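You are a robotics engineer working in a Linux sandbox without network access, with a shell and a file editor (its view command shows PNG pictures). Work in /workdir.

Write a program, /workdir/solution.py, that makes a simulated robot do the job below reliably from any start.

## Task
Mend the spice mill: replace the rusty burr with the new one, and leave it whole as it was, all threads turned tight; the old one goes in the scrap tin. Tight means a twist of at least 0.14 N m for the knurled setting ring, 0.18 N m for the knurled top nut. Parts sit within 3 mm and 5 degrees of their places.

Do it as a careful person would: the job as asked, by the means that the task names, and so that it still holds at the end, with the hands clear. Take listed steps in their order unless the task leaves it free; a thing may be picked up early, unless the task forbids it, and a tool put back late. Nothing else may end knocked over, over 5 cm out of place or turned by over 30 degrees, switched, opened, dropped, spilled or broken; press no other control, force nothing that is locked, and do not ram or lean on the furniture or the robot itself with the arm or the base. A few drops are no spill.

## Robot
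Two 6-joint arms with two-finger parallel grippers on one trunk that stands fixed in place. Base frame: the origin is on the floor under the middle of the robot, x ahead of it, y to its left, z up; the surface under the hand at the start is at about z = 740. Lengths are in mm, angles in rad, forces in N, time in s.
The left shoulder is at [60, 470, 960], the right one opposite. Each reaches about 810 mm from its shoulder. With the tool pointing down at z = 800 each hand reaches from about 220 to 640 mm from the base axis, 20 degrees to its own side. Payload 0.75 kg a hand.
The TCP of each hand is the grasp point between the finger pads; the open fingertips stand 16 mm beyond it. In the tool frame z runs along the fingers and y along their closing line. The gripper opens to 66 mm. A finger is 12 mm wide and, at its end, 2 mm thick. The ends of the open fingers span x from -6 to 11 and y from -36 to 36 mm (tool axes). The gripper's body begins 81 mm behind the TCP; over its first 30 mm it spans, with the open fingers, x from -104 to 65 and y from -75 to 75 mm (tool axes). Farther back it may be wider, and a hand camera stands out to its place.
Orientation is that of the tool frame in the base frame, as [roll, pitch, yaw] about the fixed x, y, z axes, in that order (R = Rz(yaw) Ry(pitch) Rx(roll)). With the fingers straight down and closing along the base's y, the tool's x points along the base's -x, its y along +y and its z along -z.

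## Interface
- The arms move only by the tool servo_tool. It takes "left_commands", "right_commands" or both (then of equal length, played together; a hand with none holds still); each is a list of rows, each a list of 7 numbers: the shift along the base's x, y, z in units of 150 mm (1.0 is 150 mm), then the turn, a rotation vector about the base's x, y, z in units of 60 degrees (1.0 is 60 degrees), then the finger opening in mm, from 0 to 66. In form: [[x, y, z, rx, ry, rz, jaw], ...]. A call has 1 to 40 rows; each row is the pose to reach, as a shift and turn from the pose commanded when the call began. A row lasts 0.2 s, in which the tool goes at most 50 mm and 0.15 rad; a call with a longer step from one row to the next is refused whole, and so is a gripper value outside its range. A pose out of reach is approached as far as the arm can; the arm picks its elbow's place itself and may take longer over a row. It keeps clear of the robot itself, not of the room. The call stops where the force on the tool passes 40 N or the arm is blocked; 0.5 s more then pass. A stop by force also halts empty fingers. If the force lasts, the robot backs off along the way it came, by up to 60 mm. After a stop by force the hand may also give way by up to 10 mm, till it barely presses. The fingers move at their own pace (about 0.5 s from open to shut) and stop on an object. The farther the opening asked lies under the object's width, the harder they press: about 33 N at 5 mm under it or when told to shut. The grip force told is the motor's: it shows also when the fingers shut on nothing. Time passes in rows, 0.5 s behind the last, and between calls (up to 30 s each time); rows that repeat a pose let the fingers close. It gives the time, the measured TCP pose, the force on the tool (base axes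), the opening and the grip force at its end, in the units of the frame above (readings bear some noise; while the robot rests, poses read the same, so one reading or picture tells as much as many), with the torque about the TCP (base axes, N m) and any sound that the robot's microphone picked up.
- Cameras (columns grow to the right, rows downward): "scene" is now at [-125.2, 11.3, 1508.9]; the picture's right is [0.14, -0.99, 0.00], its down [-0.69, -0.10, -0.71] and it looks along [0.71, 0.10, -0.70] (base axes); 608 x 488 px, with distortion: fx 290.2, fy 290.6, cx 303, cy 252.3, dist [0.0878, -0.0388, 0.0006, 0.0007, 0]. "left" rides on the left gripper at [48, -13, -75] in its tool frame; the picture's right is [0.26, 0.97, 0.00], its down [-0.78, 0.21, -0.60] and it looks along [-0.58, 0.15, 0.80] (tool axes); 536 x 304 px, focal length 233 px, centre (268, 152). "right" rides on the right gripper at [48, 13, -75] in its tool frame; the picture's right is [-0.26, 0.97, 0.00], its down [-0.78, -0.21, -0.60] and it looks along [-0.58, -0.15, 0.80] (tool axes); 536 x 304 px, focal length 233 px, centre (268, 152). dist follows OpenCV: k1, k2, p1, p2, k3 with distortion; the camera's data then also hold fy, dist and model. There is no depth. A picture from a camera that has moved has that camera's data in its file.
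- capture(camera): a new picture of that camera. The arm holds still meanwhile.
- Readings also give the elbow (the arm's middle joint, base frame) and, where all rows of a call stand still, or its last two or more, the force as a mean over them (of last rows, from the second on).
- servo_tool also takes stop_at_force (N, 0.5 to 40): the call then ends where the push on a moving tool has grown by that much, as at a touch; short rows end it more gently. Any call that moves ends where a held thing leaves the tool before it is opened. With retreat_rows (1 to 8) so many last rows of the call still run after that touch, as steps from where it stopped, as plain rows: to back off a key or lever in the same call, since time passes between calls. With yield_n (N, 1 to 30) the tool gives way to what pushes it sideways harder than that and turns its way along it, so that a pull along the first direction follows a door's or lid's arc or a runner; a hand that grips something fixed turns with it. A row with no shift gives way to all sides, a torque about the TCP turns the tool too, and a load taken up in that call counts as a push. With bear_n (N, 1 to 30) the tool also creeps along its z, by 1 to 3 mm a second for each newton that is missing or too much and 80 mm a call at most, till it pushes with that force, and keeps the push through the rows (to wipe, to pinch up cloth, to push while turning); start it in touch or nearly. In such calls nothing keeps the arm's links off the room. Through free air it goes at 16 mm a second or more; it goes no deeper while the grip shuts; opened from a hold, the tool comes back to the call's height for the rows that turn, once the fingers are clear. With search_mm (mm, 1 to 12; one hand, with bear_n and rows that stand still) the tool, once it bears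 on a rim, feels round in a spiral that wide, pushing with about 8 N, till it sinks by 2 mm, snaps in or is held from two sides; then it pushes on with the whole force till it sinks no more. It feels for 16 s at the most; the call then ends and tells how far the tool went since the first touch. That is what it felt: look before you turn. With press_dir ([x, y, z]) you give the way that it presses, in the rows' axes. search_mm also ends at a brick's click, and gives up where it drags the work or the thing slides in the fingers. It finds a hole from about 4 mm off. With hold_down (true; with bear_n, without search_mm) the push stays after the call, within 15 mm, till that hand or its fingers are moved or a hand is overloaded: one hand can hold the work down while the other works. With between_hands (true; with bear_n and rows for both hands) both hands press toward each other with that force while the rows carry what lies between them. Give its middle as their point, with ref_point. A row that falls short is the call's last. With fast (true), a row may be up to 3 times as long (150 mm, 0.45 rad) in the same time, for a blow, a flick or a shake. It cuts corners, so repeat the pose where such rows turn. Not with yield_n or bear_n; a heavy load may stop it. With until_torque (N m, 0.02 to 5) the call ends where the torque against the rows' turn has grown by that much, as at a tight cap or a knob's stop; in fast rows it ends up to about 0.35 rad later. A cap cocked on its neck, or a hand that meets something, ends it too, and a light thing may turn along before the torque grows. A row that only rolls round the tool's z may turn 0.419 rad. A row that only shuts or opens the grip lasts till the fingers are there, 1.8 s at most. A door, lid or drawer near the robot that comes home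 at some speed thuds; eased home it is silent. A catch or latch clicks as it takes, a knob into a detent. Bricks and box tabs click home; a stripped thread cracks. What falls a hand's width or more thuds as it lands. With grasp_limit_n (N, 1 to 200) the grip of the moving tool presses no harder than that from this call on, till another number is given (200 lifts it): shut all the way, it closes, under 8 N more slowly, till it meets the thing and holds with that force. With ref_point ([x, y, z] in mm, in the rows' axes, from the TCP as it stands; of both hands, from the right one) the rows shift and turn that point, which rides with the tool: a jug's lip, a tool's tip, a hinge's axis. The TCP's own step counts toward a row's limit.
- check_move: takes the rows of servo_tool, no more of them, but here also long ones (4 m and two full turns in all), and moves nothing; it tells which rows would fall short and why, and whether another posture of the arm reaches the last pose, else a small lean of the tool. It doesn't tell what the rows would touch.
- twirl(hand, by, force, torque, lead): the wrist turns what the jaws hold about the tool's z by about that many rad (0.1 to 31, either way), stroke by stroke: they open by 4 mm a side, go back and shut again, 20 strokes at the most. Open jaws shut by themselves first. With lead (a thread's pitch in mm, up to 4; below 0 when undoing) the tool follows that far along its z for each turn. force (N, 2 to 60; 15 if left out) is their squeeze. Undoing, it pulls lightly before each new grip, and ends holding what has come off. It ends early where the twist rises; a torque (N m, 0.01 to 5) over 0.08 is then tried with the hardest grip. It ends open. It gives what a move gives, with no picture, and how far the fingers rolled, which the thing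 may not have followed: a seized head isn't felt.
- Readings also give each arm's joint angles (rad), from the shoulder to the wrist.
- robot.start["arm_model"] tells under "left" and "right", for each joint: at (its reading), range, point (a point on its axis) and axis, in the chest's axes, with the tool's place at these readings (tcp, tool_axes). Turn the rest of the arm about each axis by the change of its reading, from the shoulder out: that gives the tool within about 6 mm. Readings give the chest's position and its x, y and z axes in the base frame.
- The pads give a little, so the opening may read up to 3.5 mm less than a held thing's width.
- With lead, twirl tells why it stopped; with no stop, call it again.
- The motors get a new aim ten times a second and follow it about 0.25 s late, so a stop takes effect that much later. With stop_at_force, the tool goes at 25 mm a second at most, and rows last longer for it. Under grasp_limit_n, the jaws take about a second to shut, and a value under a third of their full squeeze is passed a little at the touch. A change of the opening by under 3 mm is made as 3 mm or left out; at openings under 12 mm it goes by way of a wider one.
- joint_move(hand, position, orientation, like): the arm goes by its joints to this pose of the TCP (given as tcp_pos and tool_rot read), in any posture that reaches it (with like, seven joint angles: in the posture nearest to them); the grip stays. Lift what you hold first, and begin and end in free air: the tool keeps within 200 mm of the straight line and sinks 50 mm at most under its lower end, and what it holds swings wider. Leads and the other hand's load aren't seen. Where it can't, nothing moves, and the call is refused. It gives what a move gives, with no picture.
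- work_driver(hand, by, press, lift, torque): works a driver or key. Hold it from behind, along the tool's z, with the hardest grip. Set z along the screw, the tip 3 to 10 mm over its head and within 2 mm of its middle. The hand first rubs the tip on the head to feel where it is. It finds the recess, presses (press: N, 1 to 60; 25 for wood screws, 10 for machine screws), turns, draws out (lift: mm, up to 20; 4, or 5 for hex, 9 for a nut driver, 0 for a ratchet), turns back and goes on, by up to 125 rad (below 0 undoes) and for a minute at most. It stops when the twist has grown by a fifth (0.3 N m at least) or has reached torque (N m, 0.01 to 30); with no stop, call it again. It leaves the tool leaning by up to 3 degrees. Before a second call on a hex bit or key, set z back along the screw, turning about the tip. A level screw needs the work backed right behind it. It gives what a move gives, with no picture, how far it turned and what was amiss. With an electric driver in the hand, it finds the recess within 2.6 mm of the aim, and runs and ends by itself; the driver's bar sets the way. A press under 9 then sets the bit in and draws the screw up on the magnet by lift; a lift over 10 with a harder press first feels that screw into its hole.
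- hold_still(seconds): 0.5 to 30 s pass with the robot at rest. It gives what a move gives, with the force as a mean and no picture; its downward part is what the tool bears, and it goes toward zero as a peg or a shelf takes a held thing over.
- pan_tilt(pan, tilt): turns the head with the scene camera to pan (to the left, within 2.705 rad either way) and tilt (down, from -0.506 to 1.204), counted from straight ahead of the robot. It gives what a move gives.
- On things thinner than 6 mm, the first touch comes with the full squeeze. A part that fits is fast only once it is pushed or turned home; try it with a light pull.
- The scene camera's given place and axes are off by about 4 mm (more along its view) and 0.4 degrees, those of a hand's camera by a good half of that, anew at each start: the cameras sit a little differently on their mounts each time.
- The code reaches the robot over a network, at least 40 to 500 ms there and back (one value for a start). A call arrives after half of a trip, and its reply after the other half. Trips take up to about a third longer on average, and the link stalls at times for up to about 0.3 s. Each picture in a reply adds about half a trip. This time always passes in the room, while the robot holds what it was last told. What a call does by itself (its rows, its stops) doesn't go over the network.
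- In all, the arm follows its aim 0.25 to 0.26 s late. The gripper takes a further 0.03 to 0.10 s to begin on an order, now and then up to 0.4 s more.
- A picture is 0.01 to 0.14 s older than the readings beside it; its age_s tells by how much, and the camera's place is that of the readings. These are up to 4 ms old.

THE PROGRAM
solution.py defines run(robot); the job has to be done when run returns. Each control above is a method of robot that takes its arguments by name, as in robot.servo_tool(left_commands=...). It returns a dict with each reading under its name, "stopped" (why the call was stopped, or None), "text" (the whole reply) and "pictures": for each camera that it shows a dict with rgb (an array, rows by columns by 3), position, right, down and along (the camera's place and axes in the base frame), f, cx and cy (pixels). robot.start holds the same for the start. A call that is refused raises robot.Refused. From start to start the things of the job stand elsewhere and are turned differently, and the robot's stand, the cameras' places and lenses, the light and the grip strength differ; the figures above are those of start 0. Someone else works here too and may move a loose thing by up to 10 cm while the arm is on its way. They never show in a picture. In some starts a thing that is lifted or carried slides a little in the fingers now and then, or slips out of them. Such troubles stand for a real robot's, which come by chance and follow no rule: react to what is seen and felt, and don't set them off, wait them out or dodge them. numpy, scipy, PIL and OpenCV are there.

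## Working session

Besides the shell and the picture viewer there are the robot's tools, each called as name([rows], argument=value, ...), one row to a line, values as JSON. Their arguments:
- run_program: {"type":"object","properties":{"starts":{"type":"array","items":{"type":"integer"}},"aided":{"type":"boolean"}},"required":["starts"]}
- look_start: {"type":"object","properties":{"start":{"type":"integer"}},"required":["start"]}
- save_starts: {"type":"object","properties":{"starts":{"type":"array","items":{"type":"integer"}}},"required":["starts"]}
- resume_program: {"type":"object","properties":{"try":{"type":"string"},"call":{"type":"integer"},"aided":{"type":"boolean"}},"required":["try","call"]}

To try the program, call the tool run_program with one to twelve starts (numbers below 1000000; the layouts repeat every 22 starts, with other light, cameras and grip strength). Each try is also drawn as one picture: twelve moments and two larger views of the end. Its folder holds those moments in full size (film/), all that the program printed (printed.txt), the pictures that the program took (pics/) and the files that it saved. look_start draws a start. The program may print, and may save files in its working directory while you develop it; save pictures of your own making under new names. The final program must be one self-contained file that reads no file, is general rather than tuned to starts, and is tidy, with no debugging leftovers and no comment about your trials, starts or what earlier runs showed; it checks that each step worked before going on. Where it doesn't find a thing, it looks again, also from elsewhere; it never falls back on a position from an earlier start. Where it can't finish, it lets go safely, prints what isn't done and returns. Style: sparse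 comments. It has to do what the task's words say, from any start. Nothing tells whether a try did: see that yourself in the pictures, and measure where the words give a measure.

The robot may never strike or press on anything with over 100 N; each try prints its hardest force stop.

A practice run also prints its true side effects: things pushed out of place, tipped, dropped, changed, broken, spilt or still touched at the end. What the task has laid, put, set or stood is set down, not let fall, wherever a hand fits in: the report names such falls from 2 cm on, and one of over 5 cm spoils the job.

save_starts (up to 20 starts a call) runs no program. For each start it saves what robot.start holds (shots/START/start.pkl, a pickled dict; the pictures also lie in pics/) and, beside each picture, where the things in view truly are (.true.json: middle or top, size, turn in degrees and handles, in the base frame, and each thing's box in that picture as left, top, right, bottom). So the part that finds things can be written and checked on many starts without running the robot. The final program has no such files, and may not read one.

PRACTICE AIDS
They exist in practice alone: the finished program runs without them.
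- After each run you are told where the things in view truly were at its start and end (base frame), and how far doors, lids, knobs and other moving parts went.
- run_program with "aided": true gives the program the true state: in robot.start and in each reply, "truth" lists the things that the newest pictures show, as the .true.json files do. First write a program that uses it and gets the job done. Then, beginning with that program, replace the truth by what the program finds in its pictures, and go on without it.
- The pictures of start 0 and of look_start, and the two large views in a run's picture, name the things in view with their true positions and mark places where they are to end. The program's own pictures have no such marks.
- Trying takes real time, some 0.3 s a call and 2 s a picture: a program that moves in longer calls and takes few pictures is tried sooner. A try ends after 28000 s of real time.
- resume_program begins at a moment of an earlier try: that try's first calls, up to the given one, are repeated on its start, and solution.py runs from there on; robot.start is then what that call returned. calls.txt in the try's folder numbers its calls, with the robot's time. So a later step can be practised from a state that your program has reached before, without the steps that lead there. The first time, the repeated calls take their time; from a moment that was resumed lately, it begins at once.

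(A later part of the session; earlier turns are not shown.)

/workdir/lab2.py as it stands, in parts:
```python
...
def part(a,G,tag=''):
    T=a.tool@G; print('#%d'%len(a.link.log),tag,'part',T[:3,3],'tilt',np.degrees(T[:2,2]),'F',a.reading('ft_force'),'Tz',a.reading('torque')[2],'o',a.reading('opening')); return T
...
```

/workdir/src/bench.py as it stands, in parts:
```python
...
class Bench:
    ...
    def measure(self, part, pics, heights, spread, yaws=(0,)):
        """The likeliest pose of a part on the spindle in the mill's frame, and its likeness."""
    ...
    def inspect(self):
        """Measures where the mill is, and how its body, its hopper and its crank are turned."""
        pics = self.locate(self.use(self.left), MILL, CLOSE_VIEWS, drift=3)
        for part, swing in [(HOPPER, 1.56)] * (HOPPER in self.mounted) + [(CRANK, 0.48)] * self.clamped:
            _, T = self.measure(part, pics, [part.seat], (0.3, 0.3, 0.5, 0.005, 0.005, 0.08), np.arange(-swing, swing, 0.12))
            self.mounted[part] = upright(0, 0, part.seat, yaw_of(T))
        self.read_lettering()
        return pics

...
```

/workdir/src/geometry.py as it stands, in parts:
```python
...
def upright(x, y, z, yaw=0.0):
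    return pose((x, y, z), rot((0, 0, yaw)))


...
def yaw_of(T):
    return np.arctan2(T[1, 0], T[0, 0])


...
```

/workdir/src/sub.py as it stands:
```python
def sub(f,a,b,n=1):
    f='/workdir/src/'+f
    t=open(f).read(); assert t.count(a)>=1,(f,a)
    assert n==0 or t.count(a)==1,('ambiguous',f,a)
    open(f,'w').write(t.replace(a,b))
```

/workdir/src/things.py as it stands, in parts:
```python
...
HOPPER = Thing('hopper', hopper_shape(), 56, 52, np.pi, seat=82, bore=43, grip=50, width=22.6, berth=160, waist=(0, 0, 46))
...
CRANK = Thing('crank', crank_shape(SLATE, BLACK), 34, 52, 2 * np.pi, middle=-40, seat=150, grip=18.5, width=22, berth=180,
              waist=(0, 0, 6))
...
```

run_program(starts=[30,31,32,33,34,35,36,37,39,40,41,42], aided=true)

```text
start 30: the program ran to its end; ended at 222 s after 143 calls; force stops 0; side effects: none; picture: runs/035_start30/film.png
truly, at the start (base frame, mm): spice mill body middle [523.0, 166.0, 826.0], turned -109.0 degrees; new burr middle [409.0, -59.0, 761.0], turned -99.0 degrees; mill hopper middle [523.0, 166.0, 850.0], turned -109.0 degrees; mill crank middle [537.0, 203.0, 907.0], turned -109.0 degrees; knurled setting ring middle [523.0, 166.0, 884.0], turned -109.0 degrees; knurled top nut middle [523.0, 166.0, 910.0], turned -109.0 degrees; rusty burr middle [523.0, 166.0, 827.0], turned -109.0 degrees; scrap tin top [606.0, -135.0, 744.0], turned -103.0 degrees; spare part tray middle [409.0, -59.0, 746.0], turned -99.0 degrees
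truly, at the end (base frame, mm): spice mill body middle [523.0, 166.0, 826.0], turned -109.0 degrees; new burr middle [410.0, -58.0, 761.0], turned -99.0 degrees; mill hopper middle [523.0, 166.0, 850.0], turned -109.0 degrees; mill crank middle [537.0, 203.0, 907.0], turned -109.0 degrees; knurled setting ring middle [523.0, 166.0, 884.0], turned -109.0 degrees; knurled top nut middle [523.0, 166.0, 910.0], turned -109.0 degrees; rusty burr middle [523.0, 166.0, 827.0], turned -109.0 degrees; scrap tin top [606.0, -135.0, 744.0], turned -103.0 degrees; small yellow t-shirt middle [562.0, 541.0, 774.0], its own corners (two of the hem, then the upper outer ends) [[562.0, 472.0, 742.0], [562.0, 529.0, 741.0], [656.0, 570.0, 741.0], [480.0, 482.0, 745.0]], the middle of its top edge [567.0, 632.0, 741.0], 21% lying open
#82 150s PRINT Trying to take off the top nut: can't multiply sequence by non-int of type 'numpy.bool'.
#90 159s PRINT Trying to take off the top nut: can't multiply sequence by non-int of type 'numpy.bool'.
#98 168s PRINT Trying to take off the top nut: can't multiply sequence by non-int of type 'numpy.bool'.
#106 178s PRINT Trying to take off the top nut: can't multiply sequence by non-int of type 'numpy.bool'.
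#114 187s PRINT Trying to take off the top nut: can't multiply sequence by non-int of type 'numpy.bool'.
#122 196s PRINT Trying to take off the top nut: can't multiply sequence by non-int of type 'numpy.bool'.
#130 205s PRINT Trying to take off the top nut: can't multiply sequence by non-int of type 'numpy.bool'.
#138 214s PRINT Trying to take off the top nut: can't multiply sequence by non-int of type 'numpy.bool'.
#143 222s PRINT Not done: take off the top nut; take off the crank; take off the setting ring; take off the hopper; take off the rusty burr; put the rusty burr in the scrap tin; fetch the new burr; fi

start 31: the program ran to its end; ended at 254 s after 144 calls; force stops 0; side effects: none; picture: runs/035_start31/film.png
truly, at the start (base frame, mm): spice mill body middle [469.0, 118.0, 826.0], turned -95.0 degrees; new burr middle [454.0, -152.0, 761.0], turned -109.0 degrees; mill hopper middle [470.0, 118.0, 850.0], turned -95.0 degrees; mill crank middle [473.0, 158.0, 907.0], turned -95.0 degrees; knurled setting ring middle [470.0, 118.0, 884.0], turned -95.0 degrees; knurled top nut middle [470.0, 118.0, 910.0], turned -95.0 degrees; rusty burr middle [470.0, 118.0, 827.0], turned -95.0 degrees; scrap tin top [671.0, -146.0, 744.0], turned -92.0 degrees; spare part tray middle [454.0, -152.0, 746.0], turned -109.0 degrees
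truly, at the end (base frame, mm): spice mill body middle [469.0, 118.0, 826.0], turned -95.0 degrees; new burr middle [454.0, -152.0, 761.0], turned -109.0 degrees; mill hopper middle [470.0, 118.0, 850.0], turned -95.0 degrees; mill crank middle [473.0, 158.0, 907.0], turned -95.0 degrees; knurled setting ring middle [470.0, 118.0, 884.0], turned -95.0 degrees; knurled top nut middle [470.0, 118.0, 910.0], turned -95.0 degrees; rusty burr middle [470.0, 118.0, 827.0], turned -95.0 degrees; scrap tin top [671.0, -146.0, 744.0], turned -92.0 degrees; small yellow t-shirt middle [612.0, 491.0, 774.0], its own corners (two of the hem, then the upper outer ends) [[612.0, 422.0, 742.0], [612.0, 479.0, 741.0], [706.0, 520.0, 741.0], [530.0, 432.0, 745.0]], the middle of its top edge [617.0, 582.0, 741.0], 21% lying open; spare part tray middle [454.0, -152.0, 746.0], turned -109.0 degrees
#83 167s PRINT Trying to take off the top nut: can't multiply sequence by non-int of type 'numpy.bool'.
#91 178s PRINT Trying to take off the top nut: can't multiply sequence by non-int of type 'numpy.bool'.
#99 189s PRINT Trying to take off the top nut: can't multiply sequence by non-int of type 'numpy.bool'.
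#107 200s PRINT Trying to take off the top nut: can't multiply sequence by non-int of type 'numpy.bool'.
#115 211s PRINT Trying to take off the top nut: can't multiply sequence by non-int of type 'numpy.bool'.
#123 222s PRINT Trying to take off the top nut: can't multiply sequence by non-int of type 'numpy.bool'.
#131 233s PRINT Trying to take off the top nut: can't multiply sequence by non-int of type 'numpy.bool'.
#139 244s PRINT Trying to take off the top nut: can't multiply sequence by non-int of type 'numpy.bool'.
#144 254s PRINT Not done: take off the top nut; take off the crank; take off the setting ring; take off the hopper; take off the rusty burr; put the rusty burr in the scrap tin; fetch the new burr; fi

start 32: the program ran to its end; ended at 234 s after 147 calls; force stops 0; side effects: none; picture: runs/035_start32/film.png
truly, at the start (base frame, mm): spice mill body middle [455.0, 133.0, 826.0], turned -97.0 degrees; new burr middle [481.0, -171.0, 761.0], turned -72.0 degrees; mill hopper middle [456.0, 133.0, 850.0], turned -97.0 degrees; mill crank middle [461.0, 173.0, 907.0], turned -97.0 degrees; knurled setting ring middle [456.0, 133.0, 884.0], turned -97.0 degrees; knurled top nut middle [456.0, 133.0, 910.0], turned -97.0 degrees; rusty burr middle [456.0, 133.0, 827.0], turned -97.0 degrees; scrap tin top [688.0, -143.0, 744.0], turned -106.0 degrees; spare part tray middle [481.0, -171.0, 746.0], turned -72.0 degrees
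truly, at the end (base frame, mm): spice mill body middle [455.0, 133.0, 826.0], turned -97.0 degrees; new burr middle [482.0, -170.0, 761.0], turned -72.0 degrees; mill hopper middle [456.0, 133.0, 850.0], turned -97.0 degrees; mill crank middle [461.0, 173.0, 907.0], turned -97.0 degrees; knurled setting ring middle [456.0, 133.0, 884.0], turned -97.0 degrees; knurled top nut middle [456.0, 133.0, 910.0], turned -97.0 degrees; rusty burr middle [456.0, 133.0, 827.0], turned -97.0 degrees; scrap tin top [688.0, -143.0, 744.0], turned -106.0 degrees; small yellow t-shirt middle [612.0, 491.0, 774.0], its own corners (two of the hem, then the upper outer ends) [[612.0, 422.0, 742.0], [612.0, 479.0, 741.0], [706.0, 520.0, 741.0], [530.0, 432.0, 745.0]], the middle of its top edge [617.0, 582.0, 741.0], 21% lying open; spare part tray middle [482.0, -170.0, 746.0], turned -72.0 degrees
#86 157s PRINT Trying to take off the top nut: can't multiply sequence by non-int of type 'numpy.bool'.
#94 167s PRINT Trying to take off the top nut: can't multiply sequence by non-int of type 'numpy.bool'.
#102 177s PRINT Trying to take off the top nut: can't multiply sequence by non-int of type 'numpy.bool'.
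#110 187s PRINT Trying to take off the top nut: can't multiply sequence by non-int of type 'numpy.bool'.
#118 196s PRINT Trying to take off the top nut: can't multiply sequence by non-int of type 'numpy.bool'.
#126 206s PRINT Trying to take off the top nut: can't multiply sequence by non-int of type 'numpy.bool'.
#134 216s PRINT Trying to take off the top nut: can't multiply sequence by non-int of type 'numpy.bool'.
#142 226s PRINT Trying to take off the top nut: can't multiply sequence by non-int of type 'numpy.bool'.
#147 234s PRINT Not done: take off the top nut; take off the crank; take off the setting ring; take off the hopper; take off the rusty burr; put the rusty burr in the scrap tin; fetch the new burr; fi

start 33: the program ran to its end; ended at 249 s after 141 calls; force stops 0; side effects: none; picture: runs/035_start33/film.png
truly, at the start (base frame, mm): spice mill body middle [453.0, 125.0, 826.0], turned -142.0 degrees; new burr middle [456.0, -36.0, 761.0], turned -89.0 degrees; mill hopper middle [453.0, 124.0, 850.0], turned -142.0 degrees; mill crank middle [485.0, 149.0, 907.0], turned -142.0 degrees; knurled setting ring middle [453.0, 124.0, 884.0], turned -142.0 degrees; knurled top nut middle [453.0, 124.0, 910.0], turned -142.0 degrees; rusty burr middle [453.0, 124.0, 827.0], turned -142.0 degrees; scrap tin top [604.0, -131.0, 744.0], turned -72.0 degrees; spare part tray middle [456.0, -36.0, 746.0], turned -89.0 degrees
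truly, at the end (base frame, mm): spice mill body middle [453.0, 125.0, 826.0], turned -142.0 degrees; new burr middle [456.0, -36.0, 761.0], turned -89.0 degrees; mill hopper middle [453.0, 124.0, 850.0], turned -142.0 degrees; mill crank middle [485.0, 149.0, 907.0], turned -142.0 degrees; knurled setting ring middle [453.0, 124.0, 884.0], turned -142.0 degrees; knurled top nut middle [453.0, 124.0, 910.0], turned -142.0 degrees; rusty burr middle [453.0, 124.0, 827.0], turned -142.0 degrees; scrap tin top [604.0, -131.0, 744.0], turned -72.0 degrees; small yellow t-shirt middle [562.0, 541.0, 774.0], its own corners (two of the hem, then the upper outer ends) [[562.0, 472.0, 742.0], [562.0, 529.0, 741.0], [656.0, 570.0, 741.0], [480.0, 482.0, 745.0]], the middle of its top edge [567.0, 632.0, 741.0], 21% lying open
#80 165s PRINT Trying to take off the top nut: can't multiply sequence by non-int of type 'numpy.bool'.
#88 176s PRINT Trying to take off the top nut: can't multiply sequence by non-int of type 'numpy.bool'.
#96 186s PRINT Trying to take off the top nut: can't multiply sequence by non-int of type 'numpy.bool'.
#104 197s PRINT Trying to take off the top nut: can't multiply sequence by non-int of type 'numpy.bool'.
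#112 208s PRINT Trying to take off the top nut: can't multiply sequence by non-int of type 'numpy.bool'.
#120 218s PRINT Trying to take off the top nut: can't multiply sequence by non-int of type 'numpy.bool'.
#128 229s PRINT Trying to take off the top nut: can't multiply sequence by non-int of type 'numpy.bool'.
#136 240s PRINT Trying to take off the top nut: can't multiply sequence by non-int of type 'numpy.bool'.
#141 249s PRINT Not done: take off the top nut; take off the crank; take off the setting ring; take off the hopper; take off the rusty burr; put the rusty burr in the scrap tin; fetch the new burr; fi

start 34: the program ran to its end; ended at 221 s after 143 calls; force stops 0; side effects: none; picture: runs/035_start34/film.png
truly, at the start (base frame, mm): spice mill body middle [415.0, 60.0, 826.0], turned -89.0 degrees; new burr middle [459.0, -180.0, 761.0], turned -69.0 degrees; mill hopper middle [415.0, 60.0, 850.0], turned -89.0 degrees; mill crank middle [415.0, 100.0, 907.0], turned -89.0 degrees; knurled setting ring middle [415.0, 60.0, 884.0], turned -89.0 degrees; knurled top nut middle [415.0, 60.0, 910.0], turned -89.0 degrees; rusty burr middle [415.0, 60.0, 827.0], turned -89.0 degrees; scrap tin top [638.0, -194.0, 744.0], turned -114.0 degrees; spare part tray middle [459.0, -180.0, 746.0], turned -69.0 degrees
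truly, at the end (base frame, mm): spice mill body middle [415.0, 60.0, 826.0], turned -89.0 degrees; new burr middle [461.0, -178.0, 761.0], turned -70.0 degrees; mill hopper middle [415.0, 60.0, 850.0], turned -89.0 degrees; mill crank middle [415.0, 100.0, 907.0], turned -89.0 degrees; knurled setting ring middle [415.0, 60.0, 884.0], turned -89.0 degrees; knurled top nut middle [415.0, 60.0, 910.0], turned -89.0 degrees; rusty burr middle [415.0, 60.0, 827.0], turned -89.0 degrees; scrap tin top [638.0, -194.0, 744.0], turned -114.0 degrees; small yellow t-shirt middle [562.0, 441.0, 774.0], its own corners (two of the hem, then the upper outer ends) [[562.0, 372.0, 742.0], [562.0, 429.0, 741.0], [656.0, 470.0, 741.0], [480.0, 382.0, 745.0]], the middle of its top edge [567.0, 532.0, 741.0], 21% lying open; spare part tray middle [461.0, -178.0, 746.0], turned -70.0 degrees
#82 148s PRINT Trying to take off the top nut: can't multiply sequence by non-int of type 'numpy.bool'.
#90 157s PRINT Trying to take off the top nut: can't multiply sequence by non-int of type 'numpy.bool'.
#98 167s PRINT Trying to take off the top nut: can't multiply sequence by non-int of type 'numpy.bool'.
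#106 176s PRINT Trying to take off the top nut: can't multiply sequence by non-int of type 'numpy.bool'.
#114 185s PRINT Trying to take off the top nut: can't multiply sequence by non-int of type 'numpy.bool'.
#122 194s PRINT Trying to take off the top nut: can't multiply sequence by non-int of type 'numpy.bool'.
#130 204s PRINT Trying to take off the top nut: can't multiply sequence by non-int of type 'numpy.bool'.
#138 213s PRINT Trying to take off the top nut: can't multiply sequence by non-int of type 'numpy.bool'.
#143 221s PRINT Not done: take off the top nut; take off the crank; take off the setting ring; take off the hopper; take off the rusty burr; put the rusty burr in the scrap tin; fetch the new burr; fi

start 35: the program ran to its end; ended at 251 s after 144 calls; force stops 0; side effects: none; picture: runs/035_start35/film.png
truly, at the start (base frame, mm): spice mill body middle [484.0, 169.0, 826.0], turned -56.0 degrees; new burr middle [444.0, -88.0, 761.0], turned -86.0 degrees; mill hopper middle [485.0, 170.0, 850.0], turned -56.0 degrees; mill crank middle [463.0, 203.0, 907.0], turned -56.0 degrees; knurled setting ring middle [485.0, 170.0, 884.0], turned -56.0 degrees; knurled top nut middle [485.0, 170.0, 910.0], turned -56.0 degrees; rusty burr middle [485.0, 170.0, 827.0], turned -56.0 degrees; scrap tin top [621.0, -165.0, 744.0], turned -79.0 degrees; spare part tray middle [444.0, -88.0, 746.0], turned -86.0 degrees
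truly, at the end (base frame, mm): spice mill body middle [484.0, 169.0, 826.0], turned -56.0 degrees; new burr middle [443.0, -89.0, 761.0], turned -85.0 degrees; mill hopper middle [485.0, 170.0, 850.0], turned -56.0 degrees; mill crank middle [463.0, 203.0, 907.0], turned -56.0 degrees; knurled setting ring middle [485.0, 170.0, 884.0], turned -56.0 degrees; knurled top nut middle [485.0, 170.0, 910.0], turned -56.0 degrees; rusty burr middle [485.0, 170.0, 827.0], turned -56.0 degrees; scrap tin top [621.0, -165.0, 744.0], turned -79.0 degrees; small yellow t-shirt middle [562.0, 491.0, 774.0], its own corners (two of the hem, then the upper outer ends) [[562.0, 422.0, 742.0], [562.0, 479.0, 741.0], [656.0, 520.0, 741.0], [480.0, 432.0, 745.0]], the middle of its top edge [567.0, 582.0, 741.0], 21% lying open
#83 166s PRINT Trying to take off the top nut: can't multiply sequence by non-int of type 'numpy.bool'.
#91 177s PRINT Trying to take off the top nut: can't multiply sequence by non-int of type 'numpy.bool'.
#99 188s PRINT Trying to take off the top nut: can't multiply sequence by non-int of type 'numpy.bool'.
#107 198s PRINT Trying to take off the top nut: can't multiply sequence by non-int of type 'numpy.bool'.
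#115 210s PRINT Trying to take off the top nut: can't multiply sequence by non-int of type 'numpy.bool'.
#123 220s PRINT Trying to take off the top nut: can't multiply sequence by non-int of type 'numpy.bool'.
#131 231s PRINT Trying to take off the top nut: can't multiply sequence by non-int of type 'numpy.bool'.
#139 242s PRINT Trying to take off the top nut: can't multiply sequence by non-int of type 'numpy.bool'.
#144 251s PRINT Not done: take off the top nut; take off the crank; take off the setting ring; take off the hopper; take off the rusty burr; put the rusty burr in the scrap tin; fetch the new burr; fi

start 36: the program ran to its end; ended at 227 s after 140 calls; force stops 0; side effects: none; picture: runs/035_start36/film.png
truly, at the start (base frame, mm): spice mill body middle [455.0, 67.0, 826.0], turned -147.0 degrees; new burr middle [397.0, -139.0, 761.0], turned -56.0 degrees; mill hopper middle [455.0, 67.0, 850.0], turned -147.0 degrees; mill crank middle [489.0, 88.0, 907.0], turned -147.0 degrees; knurled setting ring middle [455.0, 67.0, 884.0], turned -147.0 degrees; knurled top nut middle [455.0, 67.0, 910.0], turned -147.0 degrees; rusty burr middle [455.0, 67.0, 827.0], turned -147.0 degrees; scrap tin top [617.0, -221.0, 744.0], turned -89.0 degrees; spare part tray middle [397.0, -139.0, 746.0], turned -56.0 degrees
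truly, at the end (base frame, mm): spice mill body middle [455.0, 67.0, 826.0], turned -147.0 degrees; new burr middle [398.0, -139.0, 761.0], turned -56.0 degrees; mill hopper middle [455.0, 67.0, 850.0], turned -147.0 degrees; mill crank middle [489.0, 88.0, 907.0], turned -147.0 degrees; knurled setting ring middle [455.0, 67.0, 884.0], turned -147.0 degrees; knurled top nut middle [455.0, 67.0, 910.0], turned -147.0 degrees; rusty burr middle [455.0, 67.0, 827.0], turned -147.0 degrees; scrap tin top [617.0, -221.0, 744.0], turned -89.0 degrees; small yellow t-shirt middle [562.0, 441.0, 774.0], its own corners (two of the hem, then the upper outer ends) [[562.0, 372.0, 742.0], [562.0, 429.0, 741.0], [656.0, 470.0, 741.0], [480.0, 382.0, 745.0]], the middle of its top edge [567.0, 532.0, 741.0], 21% lying open; spare part tray middle [398.0, -139.0, 746.0], turned -56.0 degrees
#79 152s PRINT Trying to take off the top nut: can't multiply sequence by non-int of type 'numpy.bool'.
#87 161s PRINT Trying to take off the top nut: can't multiply sequence by non-int of type 'numpy.bool'.
#95 171s PRINT Trying to take off the top nut: can't multiply sequence by non-int of type 'numpy.bool'.
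#103 180s PRINT Trying to take off the top nut: can't multiply sequence by non-int of type 'numpy.bool'.
#111 190s PRINT Trying to take off the top nut: can't multiply sequence by non-int of type 'numpy.bool'.
#119 200s PRINT Trying to take off the top nut: can't multiply sequence by non-int of type 'numpy.bool'.
#127 209s PRINT Trying to take off the top nut: can't multiply sequence by non-int of type 'numpy.bool'.
#135 218s PRINT Trying to take off the top nut: can't multiply sequence by non-int of type 'numpy.bool'.
#140 227s PRINT Not done: take off the top nut; take off the crank; take off the setting ring; take off the hopper; take off the rusty burr; put the rusty burr in the scrap tin; fetch the new burr; fi

start 37: the program ran to its end; ended at 232 s after 144 calls; force stops 0; side effects: none; picture: runs/035_start37/film.png
truly, at the start (base frame, mm): spice mill body middle [494.0, 123.0, 826.0], turned -161.0 degrees; new burr middle [497.0, -163.0, 761.0], turned -68.0 degrees; mill hopper middle [495.0, 123.0, 850.0], turned -161.0 degrees; mill crank middle [532.0, 136.0, 907.0], turned -161.0 degrees; knurled setting ring middle [495.0, 123.0, 884.0], turned -161.0 degrees; knurled top nut middle [495.0, 123.0, 910.0], turned -161.0 degrees; rusty burr middle [495.0, 123.0, 827.0], turned -161.0 degrees; scrap tin top [708.0, -211.0, 744.0], turned -82.0 degrees; spare part tray middle [497.0, -163.0, 746.0], turned -68.0 degrees; small yellow t-shirt middle [662.0, 441.0, 774.0], its own corners (two of the hem, then the upper outer ends) [[662.0, 372.0, 742.0], [662.0, 429.0, 741.0], [756.0, 470.0, 741.0], [580.0, 382.0, 745.0]], the middle of its top edge [667.0, 532.0, 741.0], 21% lying open
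truly, at the end (base frame, mm): spice mill body middle [494.0, 123.0, 826.0], turned -161.0 degrees; new burr middle [499.0, -162.0, 761.0], turned -68.0 degrees; mill hopper middle [495.0, 123.0, 850.0], turned -161.0 degrees; mill crank middle [532.0, 136.0, 907.0], turned -161.0 degrees; knurled setting ring middle [495.0, 123.0, 884.0], turned -161.0 degrees; knurled top nut middle [495.0, 123.0, 910.0], turned -161.0 degrees; rusty burr middle [495.0, 123.0, 827.0], turned -161.0 degrees; scrap tin top [708.0, -211.0, 744.0], turned -82.0 degrees; spare part tray middle [499.0, -162.0, 746.0], turned -68.0 degrees; small yellow t-shirt middle [662.0, 441.0, 774.0], its own corners (two of the hem, then the upper outer ends) [[662.0, 372.0, 742.0], [662.0, 429.0, 741.0], [756.0, 470.0, 741.0], [580.0, 382.0, 745.0]], the middle of its top edge [667.0, 532.0, 741.0], 21% lying open
#83 155s PRINT Trying to take off the top nut: can't multiply sequence by non-int of type 'numpy.bool'.
#91 165s PRINT Trying to take off the top nut: can't multiply sequence by non-int of type 'numpy.bool'.
#99 175s PRINT Trying to take off the top nut: can't multiply sequence by non-int of type 'numpy.bool'.
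#107 184s PRINT Trying to take off the top nut: can't multiply sequence by non-int of type 'numpy.bool'.
#115 194s PRINT Trying to take off the top nut: can't multiply sequence by non-int of type 'numpy.bool'.
#123 204s PRINT Trying to take off the top nut: can't multiply sequence by non-int of type 'numpy.bool'.
#131 214s PRINT Trying to take off the top nut: can't multiply sequence by non-int of type 'numpy.bool'.
#139 224s PRINT Trying to take off the top nut: can't multiply sequence by non-int of type 'numpy.bool'.
#144 232s PRINT Not done: take off the top nut; take off the crank; take off the setting ring; take off the hopper; take off the rusty burr; put the rusty burr in the scrap tin; fetch the new burr; fi

start 39: the program ran to its end; ended at 241 s after 144 calls; force stops 0; side effects: none; picture: runs/035_start39/film.png
truly, at the start (base frame, mm): spice mill body middle [479.0, 191.0, 826.0], turned -26.0 degrees; new burr middle [449.0, -98.0, 761.0], turned -98.0 degrees; mill hopper middle [479.0, 191.0, 850.0], turned -26.0 degrees; mill crank middle [443.0, 209.0, 907.0], turned -26.0 degrees; knurled setting ring middle [479.0, 191.0, 884.0], turned -26.0 degrees; knurled top nut middle [479.0, 191.0, 910.0], turned -26.0 degrees; rusty burr middle [479.0, 191.0, 827.0], turned -26.0 degrees; scrap tin top [606.0, -154.0, 744.0], turned -108.0 degrees; spare part tray middle [449.0, -98.0, 746.0], turned -98.0 degrees
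truly, at the end (base frame, mm): spice mill body middle [479.0, 191.0, 826.0], turned -26.0 degrees; new burr middle [450.0, -97.0, 761.0], turned -98.0 degrees; mill hopper middle [479.0, 191.0, 850.0], turned -26.0 degrees; mill crank middle [443.0, 209.0, 907.0], turned -26.0 degrees; knurled setting ring middle [479.0, 191.0, 884.0], turned -26.0 degrees; knurled top nut middle [479.0, 191.0, 910.0], turned -26.0 degrees; rusty burr middle [479.0, 191.0, 827.0], turned -26.0 degrees; scrap tin top [606.0, -154.0, 744.0], turned -108.0 degrees; small yellow t-shirt middle [562.0, 491.0, 774.0], its own corners (two of the hem, then the upper outer ends) [[562.0, 422.0, 742.0], [562.0, 479.0, 741.0], [656.0, 520.0, 741.0], [480.0, 432.0, 745.0]], the middle of its top edge [567.0, 582.0, 741.0], 21% lying open; spare part tray middle [450.0, -97.0, 746.0], turned -98.0 degrees
#83 162s PRINT Trying to take off the top nut: can't multiply sequence by non-int of type 'numpy.bool'.
#91 172s PRINT Trying to take off the top nut: can't multiply sequence by non-int of type 'numpy.bool'.
#99 182s PRINT Trying to take off the top nut: can't multiply sequence by non-int of type 'numpy.bool'.
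#107 192s PRINT Trying to take off the top nut: can't multiply sequence by non-int of type 'numpy.bool'.
#115 202s PRINT Trying to take off the top nut: can't multiply sequence by non-int of type 'numpy.bool'.
#123 212s PRINT Trying to take off the top nut: can't multiply sequence by non-int of type 'numpy.bool'.
#131 222s PRINT Trying to take off the top nut: can't multiply sequence by non-int of type 'numpy.bool'.
#139 232s PRINT Trying to take off the top nut: can't multiply sequence by non-int of type 'numpy.bool'.
#144 241s PRINT Not done: take off the top nut; take off the crank; take off the setting ring; take off the hopper; take off the rusty burr; put the rusty burr in the scrap tin; fetch the new burr; fi

start 40: the program ran to its end; ended at 253 s after 142 calls; force stops 0; side effects: none; picture: runs/035_start40/film.png
truly, at the start (base frame, mm): spice mill body middle [515.0, 239.0, 826.0], turned -56.0 degrees; new burr middle [460.0, -36.0, 761.0], turned -85.0 degrees; mill hopper middle [516.0, 239.0, 850.0], turned -56.0 degrees; mill crank middle [494.0, 273.0, 907.0], turned -56.0 degrees; knurled setting ring middle [516.0, 239.0, 884.0], turned -56.0 degrees; knurled top nut middle [516.0, 239.0, 910.0], turned -56.0 degrees; rusty burr middle [516.0, 239.0, 827.0], turned -56.0 degrees; scrap tin top [626.0, -100.0, 744.0], turned -91.0 degrees; spare part tray middle [460.0, -36.0, 746.0], turned -85.0 degrees; small yellow t-shirt middle [562.0, 541.0, 774.0], its own corners (two of the hem, then the upper outer ends) [[562.0, 472.0, 742.0], [562.0, 529.0, 741.0], [656.0, 570.0, 741.0], [480.0, 482.0, 745.0]], the middle of its top edge [567.0, 632.0, 741.0], 21% lying open
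truly, at the end (base frame, mm): spice mill body middle [515.0, 239.0, 826.0], turned -56.0 degrees; new burr middle [460.0, -36.0, 761.0], turned -85.0 degrees; mill hopper middle [516.0, 239.0, 850.0], turned -56.0 degrees; mill crank middle [494.0, 273.0, 907.0], turned -56.0 degrees; knurled setting ring middle [516.0, 239.0, 884.0], turned -56.0 degrees; knurled top nut middle [516.0, 239.0, 910.0], turned -56.0 degrees; rusty burr middle [516.0, 239.0, 827.0], turned -56.0 degrees; scrap tin top [626.0, -100.0, 744.0], turned -91.0 degrees; small yellow t-shirt middle [562.0, 541.0, 774.0], its own corners (two of the hem, then the upper outer ends) [[562.0, 472.0, 742.0], [562.0, 529.0, 741.0], [656.0, 570.0, 741.0], [480.0, 482.0, 745.0]], the middle of its top edge [567.0, 632.0, 741.0], 21% lying open
#81 167s PRINT Trying to take off the top nut: can't multiply sequence by non-int of type 'numpy.bool'.
#89 178s PRINT Trying to take off the top nut: can't multiply sequence by non-int of type 'numpy.bool'.
#97 189s PRINT Trying to take off the top nut: can't multiply sequence by non-int of type 'numpy.bool'.
#105 200s PRINT Trying to take off the top nut: can't multiply sequence by non-int of type 'numpy.bool'.
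#113 211s PRINT Trying to take off the top nut: can't multiply sequence by non-int of type 'numpy.bool'.
#121 222s PRINT Trying to take off the top nut: can't multiply sequence by non-int of type 'numpy.bool'.
#129 233s PRINT Trying to take off the top nut: can't multiply sequence by non-int of type 'numpy.bool'.
#137 244s PRINT Trying to take off the top nut: can't multiply sequence by non-int of type 'numpy.bool'.
#142 253s PRINT Not done: take off the top nut; take off the crank; take off the setting ring; take off the hopper; take off the rusty burr; put the rusty burr in the scrap tin; fetch the new burr; fi

start 41: the program ran to its end; ended at 260 s after 143 calls; force stops 0; side effects: none; picture: runs/035_start41/film.png
truly, at the start (base frame, mm): spice mill body middle [485.0, 159.0, 826.0], turned -79.0 degrees; new burr middle [386.0, -108.0, 761.0], turned -91.0 degrees; mill hopper middle [485.0, 159.0, 850.0], turned -79.0 degrees; mill crank middle [477.0, 198.0, 907.0], turned -79.0 degrees; knurled setting ring middle [485.0, 159.0, 884.0], turned -79.0 degrees; knurled top nut middle [485.0, 159.0, 910.0], turned -79.0 degrees; rusty burr middle [485.0, 159.0, 827.0], turned -79.0 degrees; scrap tin top [629.0, -116.0, 744.0], turned -95.0 degrees; spare part tray middle [386.0, -108.0, 746.0], turned -91.0 degrees
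truly, at the end (base frame, mm): spice mill body middle [485.0, 159.0, 826.0], turned -79.0 degrees; new burr middle [385.0, -109.0, 761.0], turned -90.0 degrees; mill hopper middle [485.0, 159.0, 850.0], turned -79.0 degrees; mill crank middle [477.0, 198.0, 907.0], turned -79.0 degrees; knurled setting ring middle [485.0, 159.0, 884.0], turned -79.0 degrees; knurled top nut middle [485.0, 159.0, 910.0], turned -79.0 degrees; rusty burr middle [485.0, 159.0, 827.0], turned -79.0 degrees; scrap tin top [629.0, -116.0, 744.0], turned -95.0 degrees; small yellow t-shirt middle [562.0, 491.0, 774.0], its own corners (two of the hem, then the upper outer ends) [[562.0, 422.0, 742.0], [562.0, 479.0, 741.0], [656.0, 520.0, 741.0], [480.0, 432.0, 745.0]], the middle of its top edge [567.0, 582.0, 741.0], 21% lying open; spare part tray middle [385.0, -109.0, 746.0], turned -91.0 degrees
#82 171s PRINT Trying to take off the top nut: can't multiply sequence by non-int of type 'numpy.bool'.
#90 182s PRINT Trying to take off the top nut: can't multiply sequence by non-int of type 'numpy.bool'.
#98 194s PRINT Trying to take off the top nut: can't multiply sequence by non-int of type 'numpy.bool'.
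#106 205s PRINT Trying to take off the top nut: can't multiply sequence by non-int of type 'numpy.bool'.
#114 216s PRINT Trying to take off the top nut: can't multiply sequence by non-int of type 'numpy.bool'.
#122 227s PRINT Trying to take off the top nut: can't multiply sequence by non-int of type 'numpy.bool'.
#130 239s PRINT Trying to take off the top nut: can't multiply sequence by non-int of type 'numpy.bool'.
#138 250s PRINT Trying to take off the top nut: can't multiply sequence by non-int of type 'numpy.bool'.
#143 260s PRINT Not done: take off the top nut; take off the crank; take off the setting ring; take off the hopper; take off the rusty burr; put the rusty burr in the scrap tin; fetch the new burr; fi

start 42: the program ran to its end; ended at 423 s after 261 calls; force stops 0; side effects: none; picture: runs/035_start42/film.png
truly, at the start (base frame, mm): spice mill body middle [460.0, 74.0, 826.0], turned -118.0 degrees; new burr middle [435.0, -139.0, 761.0], turned -92.0 degrees; mill hopper middle [461.0, 74.0, 850.0], turned -118.0 degrees; mill crank middle [480.0, 109.0, 907.0], turned -118.0 degrees; knurled setting ring middle [461.0, 74.0, 884.0], turned -118.0 degrees; knurled top nut middle [461.0, 74.0, 910.0], turned -118.0 degrees; rusty burr middle [461.0, 74.0, 827.0], turned -118.0 degrees; scrap tin top [658.0, -183.0, 744.0], turned -64.0 degrees; spare part tray middle [435.0, -139.0, 746.0], turned -92.0 degrees
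truly, at the end (base frame, mm): spice mill body middle [460.0, 74.0, 826.0], turned -118.0 degrees; new burr middle [436.0, -138.0, 761.0], turned -92.0 degrees; mill hopper middle [461.0, 74.0, 850.0], turned -118.0 degrees; mill crank middle [480.0, 109.0, 907.0], turned -118.0 degrees; knurled setting ring middle [461.0, 74.0, 884.0], turned -118.0 degrees; knurled top nut middle [461.0, 74.0, 910.0], turned -118.0 degrees; rusty burr middle [461.0, 74.0, 827.0], turned -118.0 degrees; scrap tin top [658.0, -183.0, 744.0], turned -64.0 degrees; small yellow t-shirt middle [612.0, 491.0, 774.0], its own corners (two of the hem, then the upper outer ends) [[612.0, 422.0, 742.0], [612.0, 479.0, 741.0], [706.0, 520.0, 741.0], [530.0, 432.0, 745.0]], the middle of its top edge [617.0, 582.0, 741.0], 21% lying open; spare part tray middle [436.0, -138.0, 746.0], turned -92.0 degrees
#41 75s PRINT Trying to find the new burr: the new burr could not be measured.
#79 138s PRINT Trying to find the new burr: the new burr could not be measured.
#118 200s PRINT Trying to find the new burr: the new burr could not be measured.
#200 347s PRINT Trying to take off the top nut: can't multiply sequence by non-int of type 'numpy.bool'.
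#208 357s PRINT Trying to take off the top nut: can't multiply sequence by non-int of type 'numpy.bool'.
#216 366s PRINT Trying to take off the top nut: can't multiply sequence by non-int of type 'numpy.bool'.
#224 376s PRINT Trying to take off the top nut: can't multiply sequence by non-int of type 'numpy.bool'.
#232 386s PRINT Trying to take off the top nut: can't multiply sequence by non-int of type 'numpy.bool'.
#240 396s PRINT Trying to take off the top nut: can't multiply sequence by non-int of type 'numpy.bool'.
#248 405s PRINT Trying to take off the top nut: can't multiply sequence by non-int of type 'numpy.bool'.
#256 414s PRINT Trying to take off the top nut: can't multiply sequence by non-int of type 'numpy.bool'.
#261 423s PRINT Not done: take off the top nut; take off the crank; take off the setting ring; take off the hopper; take off the rusty burr; put the rusty burr in the scrap tin; fetch the new burr; fi
```

```bash
cd /workdir/src; python - <<'EOF'
from sub import sub
sub('bench.py','''        for part, swing in [(HOPPER, 1.56)] * (HOPPER in self.mounted) + [(CRANK, 0.48)] * self.clamped:
            _, T = self.measure(part, pics, [part.seat], (0.3, 0.3, 0.5, 0.005, 0.005, 0.08), np.arange(-swing, swing, 0.12))
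            self.mounted[part] = upright(0, 0, part.seat, yaw_of(T))
''','''        for part, swing in (HOPPER, 1.56), (CRANK, 0.48):
            if part in self.mounted and (part is HOPPER or self.clamped):
                yaws = np.arange(-swing, swing, 0.12)
                _, T = self.measure(part, pics, [part.seat], (0.3, 0.3, 0.5, 0.005, 0.005, 0.08), yaws)
                self.mounted[part] = upright(0, 0, part.seat, yaw_of(T))
''')
EOF
head -30 /workdir/runs/035_start42/out.txt; grep -n -E "fit|sight" /workdir/runs/035_start42/log.txt | sed -n 1,60p | cut -c1-150; python vf.py 035_start42 20 41 80
```

```text
#0 0s == step 0 find the mill and the tin wall 0
#4 9s scene mill [462.6 77.2 740.0] yaw -120.3 tilt 0.0 TRUE#4 [460.0, 74.0] foot 740.0 yaw -118.0 tilt 0
#6 18s scene scrap tin [663.0 -182.2 740.0] yaw -66.2 tilt 0.0 TRUE#6 [658.0, -183.0] foot 0 yaw -64.0 tilt None
#6 18s == step 1 find the new burr wall 55
#8 23s scene tray [439.7 -137.7 740.0] yaw -2.5 tilt 0.0 TRUE#8 [435.0, -139.0] foot 740.0 yaw -92.0 tilt 0
#28 55s located tray [441.5 -137.7 740.0] yaw 1.4 tilt 0.0 TRUE#28 [435.0, -139.0] foot 740.0 yaw -92.0 tilt 0 
#34 62s NOT sighted new burr like 0.39
#41 75s recognise True new burr* TRUE#41 [435.0, -139.0] foot 744.0 yaw -92.0 tilt 0
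#41 75s hand search new burr* [441.5 -131.0 744.0] yaw 60.4 tilt 0.0 TRUE#41 [435.0, -139.0] foot 744.0 yaw -92.0 tilt 0
#41 75s PRINT Trying to find the new burr: the new burr could not be measured.
#41 75s == step 1 find the new burr wall 143
#47 86s scene tray [439.8 -137.6 740.0] yaw -2.4 tilt 0.0 TRUE#47 [435.0, -139.0] foot 740.0 yaw -92.0 tilt 0
#66 118s located tray [441.3 -137.8 740.0] yaw 1.5 tilt 0.0 TRUE#66 [435.0, -139.0] foot 740.0 yaw -92.0 tilt 0 
#72 125s NOT sighted new burr like 0.40
#79 138s recognise True new burr* TRUE#79 [435.0, -139.0] foot 744.0 yaw -92.0 tilt 0
#79 138s hand search new burr* [441.2 -130.9 744.0] yaw 61.7 tilt 0.0 TRUE#79 [435.0, -139.0] foot 744.0 yaw -92.0 tilt 0
#79 138s PRINT Trying to find the new burr: the new burr could not be measured.
#79 138s == step 1 find the new burr wall 243
#85 149s scene tray [439.8 -137.6 740.0] yaw -2.6 tilt 0.0 TRUE#85 [435.0, -139.0] foot 740.0 yaw -92.0 tilt 0
#105 181s located tray [441.4 -137.8 740.0] yaw 1.7 tilt 0.0 TRUE#105 [435.0, -139.0] foot 740.0 yaw -92.0 tilt 0 
#111 188s NOT sighted new burr like 0.39
#118 200s recognise True new burr* TRUE#118 [435.0, -139.0] foot 744.0 yaw -92.0 tilt 0
#118 200s hand search new burr* [441.2 -130.9 744.0] yaw 62.1 tilt 0.0 TRUE#118 [435.0, -139.0] foot 744.0 yaw -92.0 tilt 0
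#118 200s PRINT Trying to find the new burr: the new burr could not be measured.
#118 200s == step 1 find the new burr wall 319
#124 211s scene tray [439.8 -137.5 740.0] yaw -2.4 tilt 0.0 TRUE#124 [435.0, -139.0] foot 740.0 yaw -92.0 tilt 0
#144 243s located tray [441.2 -137.7 740.0] yaw 1.6 tilt 0.0 TRUE#144 [435.0, -139.0] foot 740.0 yaw -92.0 tilt 0 
#150 250s located new burr [440.6 -137.5 744.0] yaw 1.6 tilt 0.0 TRUE#150 [435.0, -139.0] foot 744.0 yaw -92.0 tilt 0 
#156 260s touch right error 0.0 F [-1.2 -2.8 10. ] lag 12.7
#156 260s    mount [-0.63 -2.02 -4.11] was [-0.63 -2.03 -4.11]
6:    fit r 400 swing 3.14 cpu 7.8 ('like 0.84 score 0.84', '[462.6 77.2 740.0] yaw -120.3 tilt 0.0')
10:    fit r 400 swing 3.14 cpu 3.5 ('like 0.97 score 0.97', '[663.0 -182.2 740.0] yaw -66.2 tilt 0.0')
15:    fit r 400 swing 0.79 cpu 1.2 ('like 0.74 score 0.74', '[439.7 -137.7 740.0] yaw -2.5 tilt 0.0')
20:    fit r 82 swing 0.49 cpu 1.8 ('like 0.81 score 0.81', '[441.9 -153.5 725.8] yaw -2.7 tilt 2.5')
21:    sight True misfit 1.1
24:    fit r 8 swing 0.09 cpu 0.2 ('like 0.73 score 0.73', '[436.6 -134.5 745.9] yaw -1.7 tilt 1.8')
25:    sight True misfit 19.2
29:    fit r 15 swing 0.08 cpu 0.1 ('like 0.99 score 0.99', '[440.6 -142.5 739.4] yaw -0.2 tilt 0.8')
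30:    sight True misfit 23.1
33:    fit r 7 swing 0.07 cpu 0.1 ('like 0.87 score 0.87', '[441.9 -138.7 740.2] yaw -0.1 tilt 0.3')
34:    sight True misfit 26.1
38:    fit r 6 swing 0.07 cpu 0.1 ('like 0.77 score 0.77', '[442.9 -138.0 740.8] yaw 0.3 tilt 0.1')
39:    sight True misfit 30.5
43:    fit r 5 swing 0.07 cpu 0.1 ('like 0.88 score 0.88', '[440.5 -138.3 740.0] yaw 0.9 tilt 0.9')
44:    sight True misfit 38.4
47:    fit r 5 swing 0.07 cpu 0.1 ('like 0.97 score 0.97', '[441.4 -137.6 740.0] yaw 1.0 tilt 0.4')
48:    sight True misfit 39.4
51:    fit r 4 swing 0.06 cpu 0.1 ('like 0.85 score 0.85', '[441.1 -137.7 739.6] yaw 1.1 tilt 0.5')
52:    sight True misfit 41.8
57:    fit r 26 swing 0.00 cpu 0.1 ('like 0.92 score 0.92', '[440.3 -137.5 744.3] yaw 1.4 tilt 0.1')
58:    sight True misfit 0.0
62:    fit r 6 swing 0.00 cpu 0.1 ('like 0.39 score 0.39', '[441.7 -137.7 745.2] yaw 1.5 tilt 0.1')
63:  * #34 62s NOT sighted new burr like 0.39
64:    sight False misfit 0.0
67:    fit r 150 swing 0.00 cpu 0.2 ('like 0.45 score 0.45', '[438.6 -140.1 744.2] yaw 1.4 tilt 0.1')
68:    fit r 150 swing 3.14 cpu 2.7 ('like 0.83 score 0.83', '[445.9 -135.5 744.0] yaw 101.4 tilt 0.0')
74:    fit r 30 swing 0.00 cpu 0.1 ('like 0.71 score 0.71', '[443.0 -139.4 739.5] yaw 0.0 tilt 0.1')
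75:    fit r 30 swing 0.00 cpu 0.1 ('like 0.37 score 0.37', '[441.2 -135.4 739.6] yaw -0.0 tilt 0.1')
76:    fit r 30 swing 3.14 cpu 1.4 ('like 0.81 score 0.81', '[446.5 -140.9 740.3] yaw 2.0 tilt 0.0')
77:    fit r 30 swing 3.14 cpu 1.5 ('like 0.78 score 0.78', '[441.5 -131.0 740.4] yaw 60.4 tilt 0.0')
100:    fit r 400 swing 0.79 cpu 1.3 ('like 0.75 score 0.75', '[439.8 -137.6 740.0] yaw -2.4 tilt 0.0')
105:    fit r 82 swing 0.49 cpu 1.9 ('like 0.76 score 0.76', '[441.0 -154.0 727.6] yaw -2.7 tilt 3.3')
106:    sight True misfit 2.1
109:    fit r 7 swing 0.09 cpu 0.2 ('like 0.73 score 0.73', '[437.2 -135.0 743.9] yaw -1.5 tilt 1.6')
110:    sight True misfit 17.0
113:    fit r 15 swing 0.08 cpu 0.2 ('like 0.99 score 0.99', '[441.2 -142.6 738.7] yaw -0.0 tilt 1.0')
114:    sight True misfit 21.8
117:    fit r 7 swing 0.07 cpu 0.1 ('like 0.88 score 0.88', '[441.8 -138.4 740.2] yaw 0.3 tilt 0.6')
118:    sight True misfit 25.0
122:    fit r 6 swing 0.07 cpu 0.1 ('like 0.74 score 0.74', '[442.4 -138.3 740.4] yaw 0.6 tilt 0.3')
123:    sight True misfit 27.8
127:    fit r 5 swing 0.07 cpu 0.1 ('like 0.83 score 0.83', '[439.9 -138.4 739.8] yaw 1.1 tilt 0.8')
128:    sight True misfit 35.0
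131:    fit r 5 swing 0.07 cpu 0.2 ('like 0.97 score 0.97', '[441.0 -137.5 739.7] yaw 0.8 tilt 0.6')
132:    sight True misfit 37.9
135:    fit r 4 swing 0.06 cpu 0.2 ('like 0.86 score 0.86', '[440.9 -138.0 739.8] yaw 1.2 tilt 0.5')
136:    sight True misfit 39.6
141:    fit r 26 swing 0.00 cpu 0.1 ('like 0.90 score 0.90', '[439.9 -137.3 744.9] yaw 1.4 tilt 0.1')
142:    sight True misfit 0.2
146:    fit r 6 swing 0.00 cpu 0.1 ('like 0.40 score 0.40', '[440.8 -138.4 745.4] yaw 1.7 tilt 0.2')
147:  * #72 125s NOT sighted new burr like 0.40
148:    sight False misfit 0.2
151:    fit r 150 swing 0.00 cpu 0.2 ('like 0.47 score 0.47', '[437.6 -140.8 744.4] yaw 1.5 tilt 0.1')
152:    fit r 150 swing 3.14 cpu 2.6 ('like 0.82 score 0.82', '[444.6 -135.6 744.0] yaw 94.4 tilt 0.0')
158:    fit r 30 swing 0.00 cpu 0.1 ('like 0.74 score 0.74', '[442.9 -139.3 739.4] yaw 0.0 tilt 0.3')
159:    fit r 30 swing 0.00 cpu 0.1 ('like 0.40 score 0.40', '[440.7 -135.4 739.8] yaw -0.0 tilt 0.1')
160:    fit r 30 swing 3.14 cpu 1.4 ('like 0.76 score 0.76', '[446.7 -140.5 741.1] yaw -80.3 tilt 0.0')
161:    fit r 30 swing 3.14 cpu 1.6 ('like 0.78 score 0.78', '[441.2 -130.9 740.6] yaw 61.7 tilt 0.0')
184:    fit r 400 swing 0.79 cpu 1.1 ('like 0.75 score 0.75', '[439.8 -137.6 740.0] yaw -2.6 tilt 0.0')
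189:    fit r 82 swing 0.49 cpu 1.7 ('like 0.78 score 0.78', '[441.6 -154.0 726.9] yaw -2.6 tilt 2.9')
```

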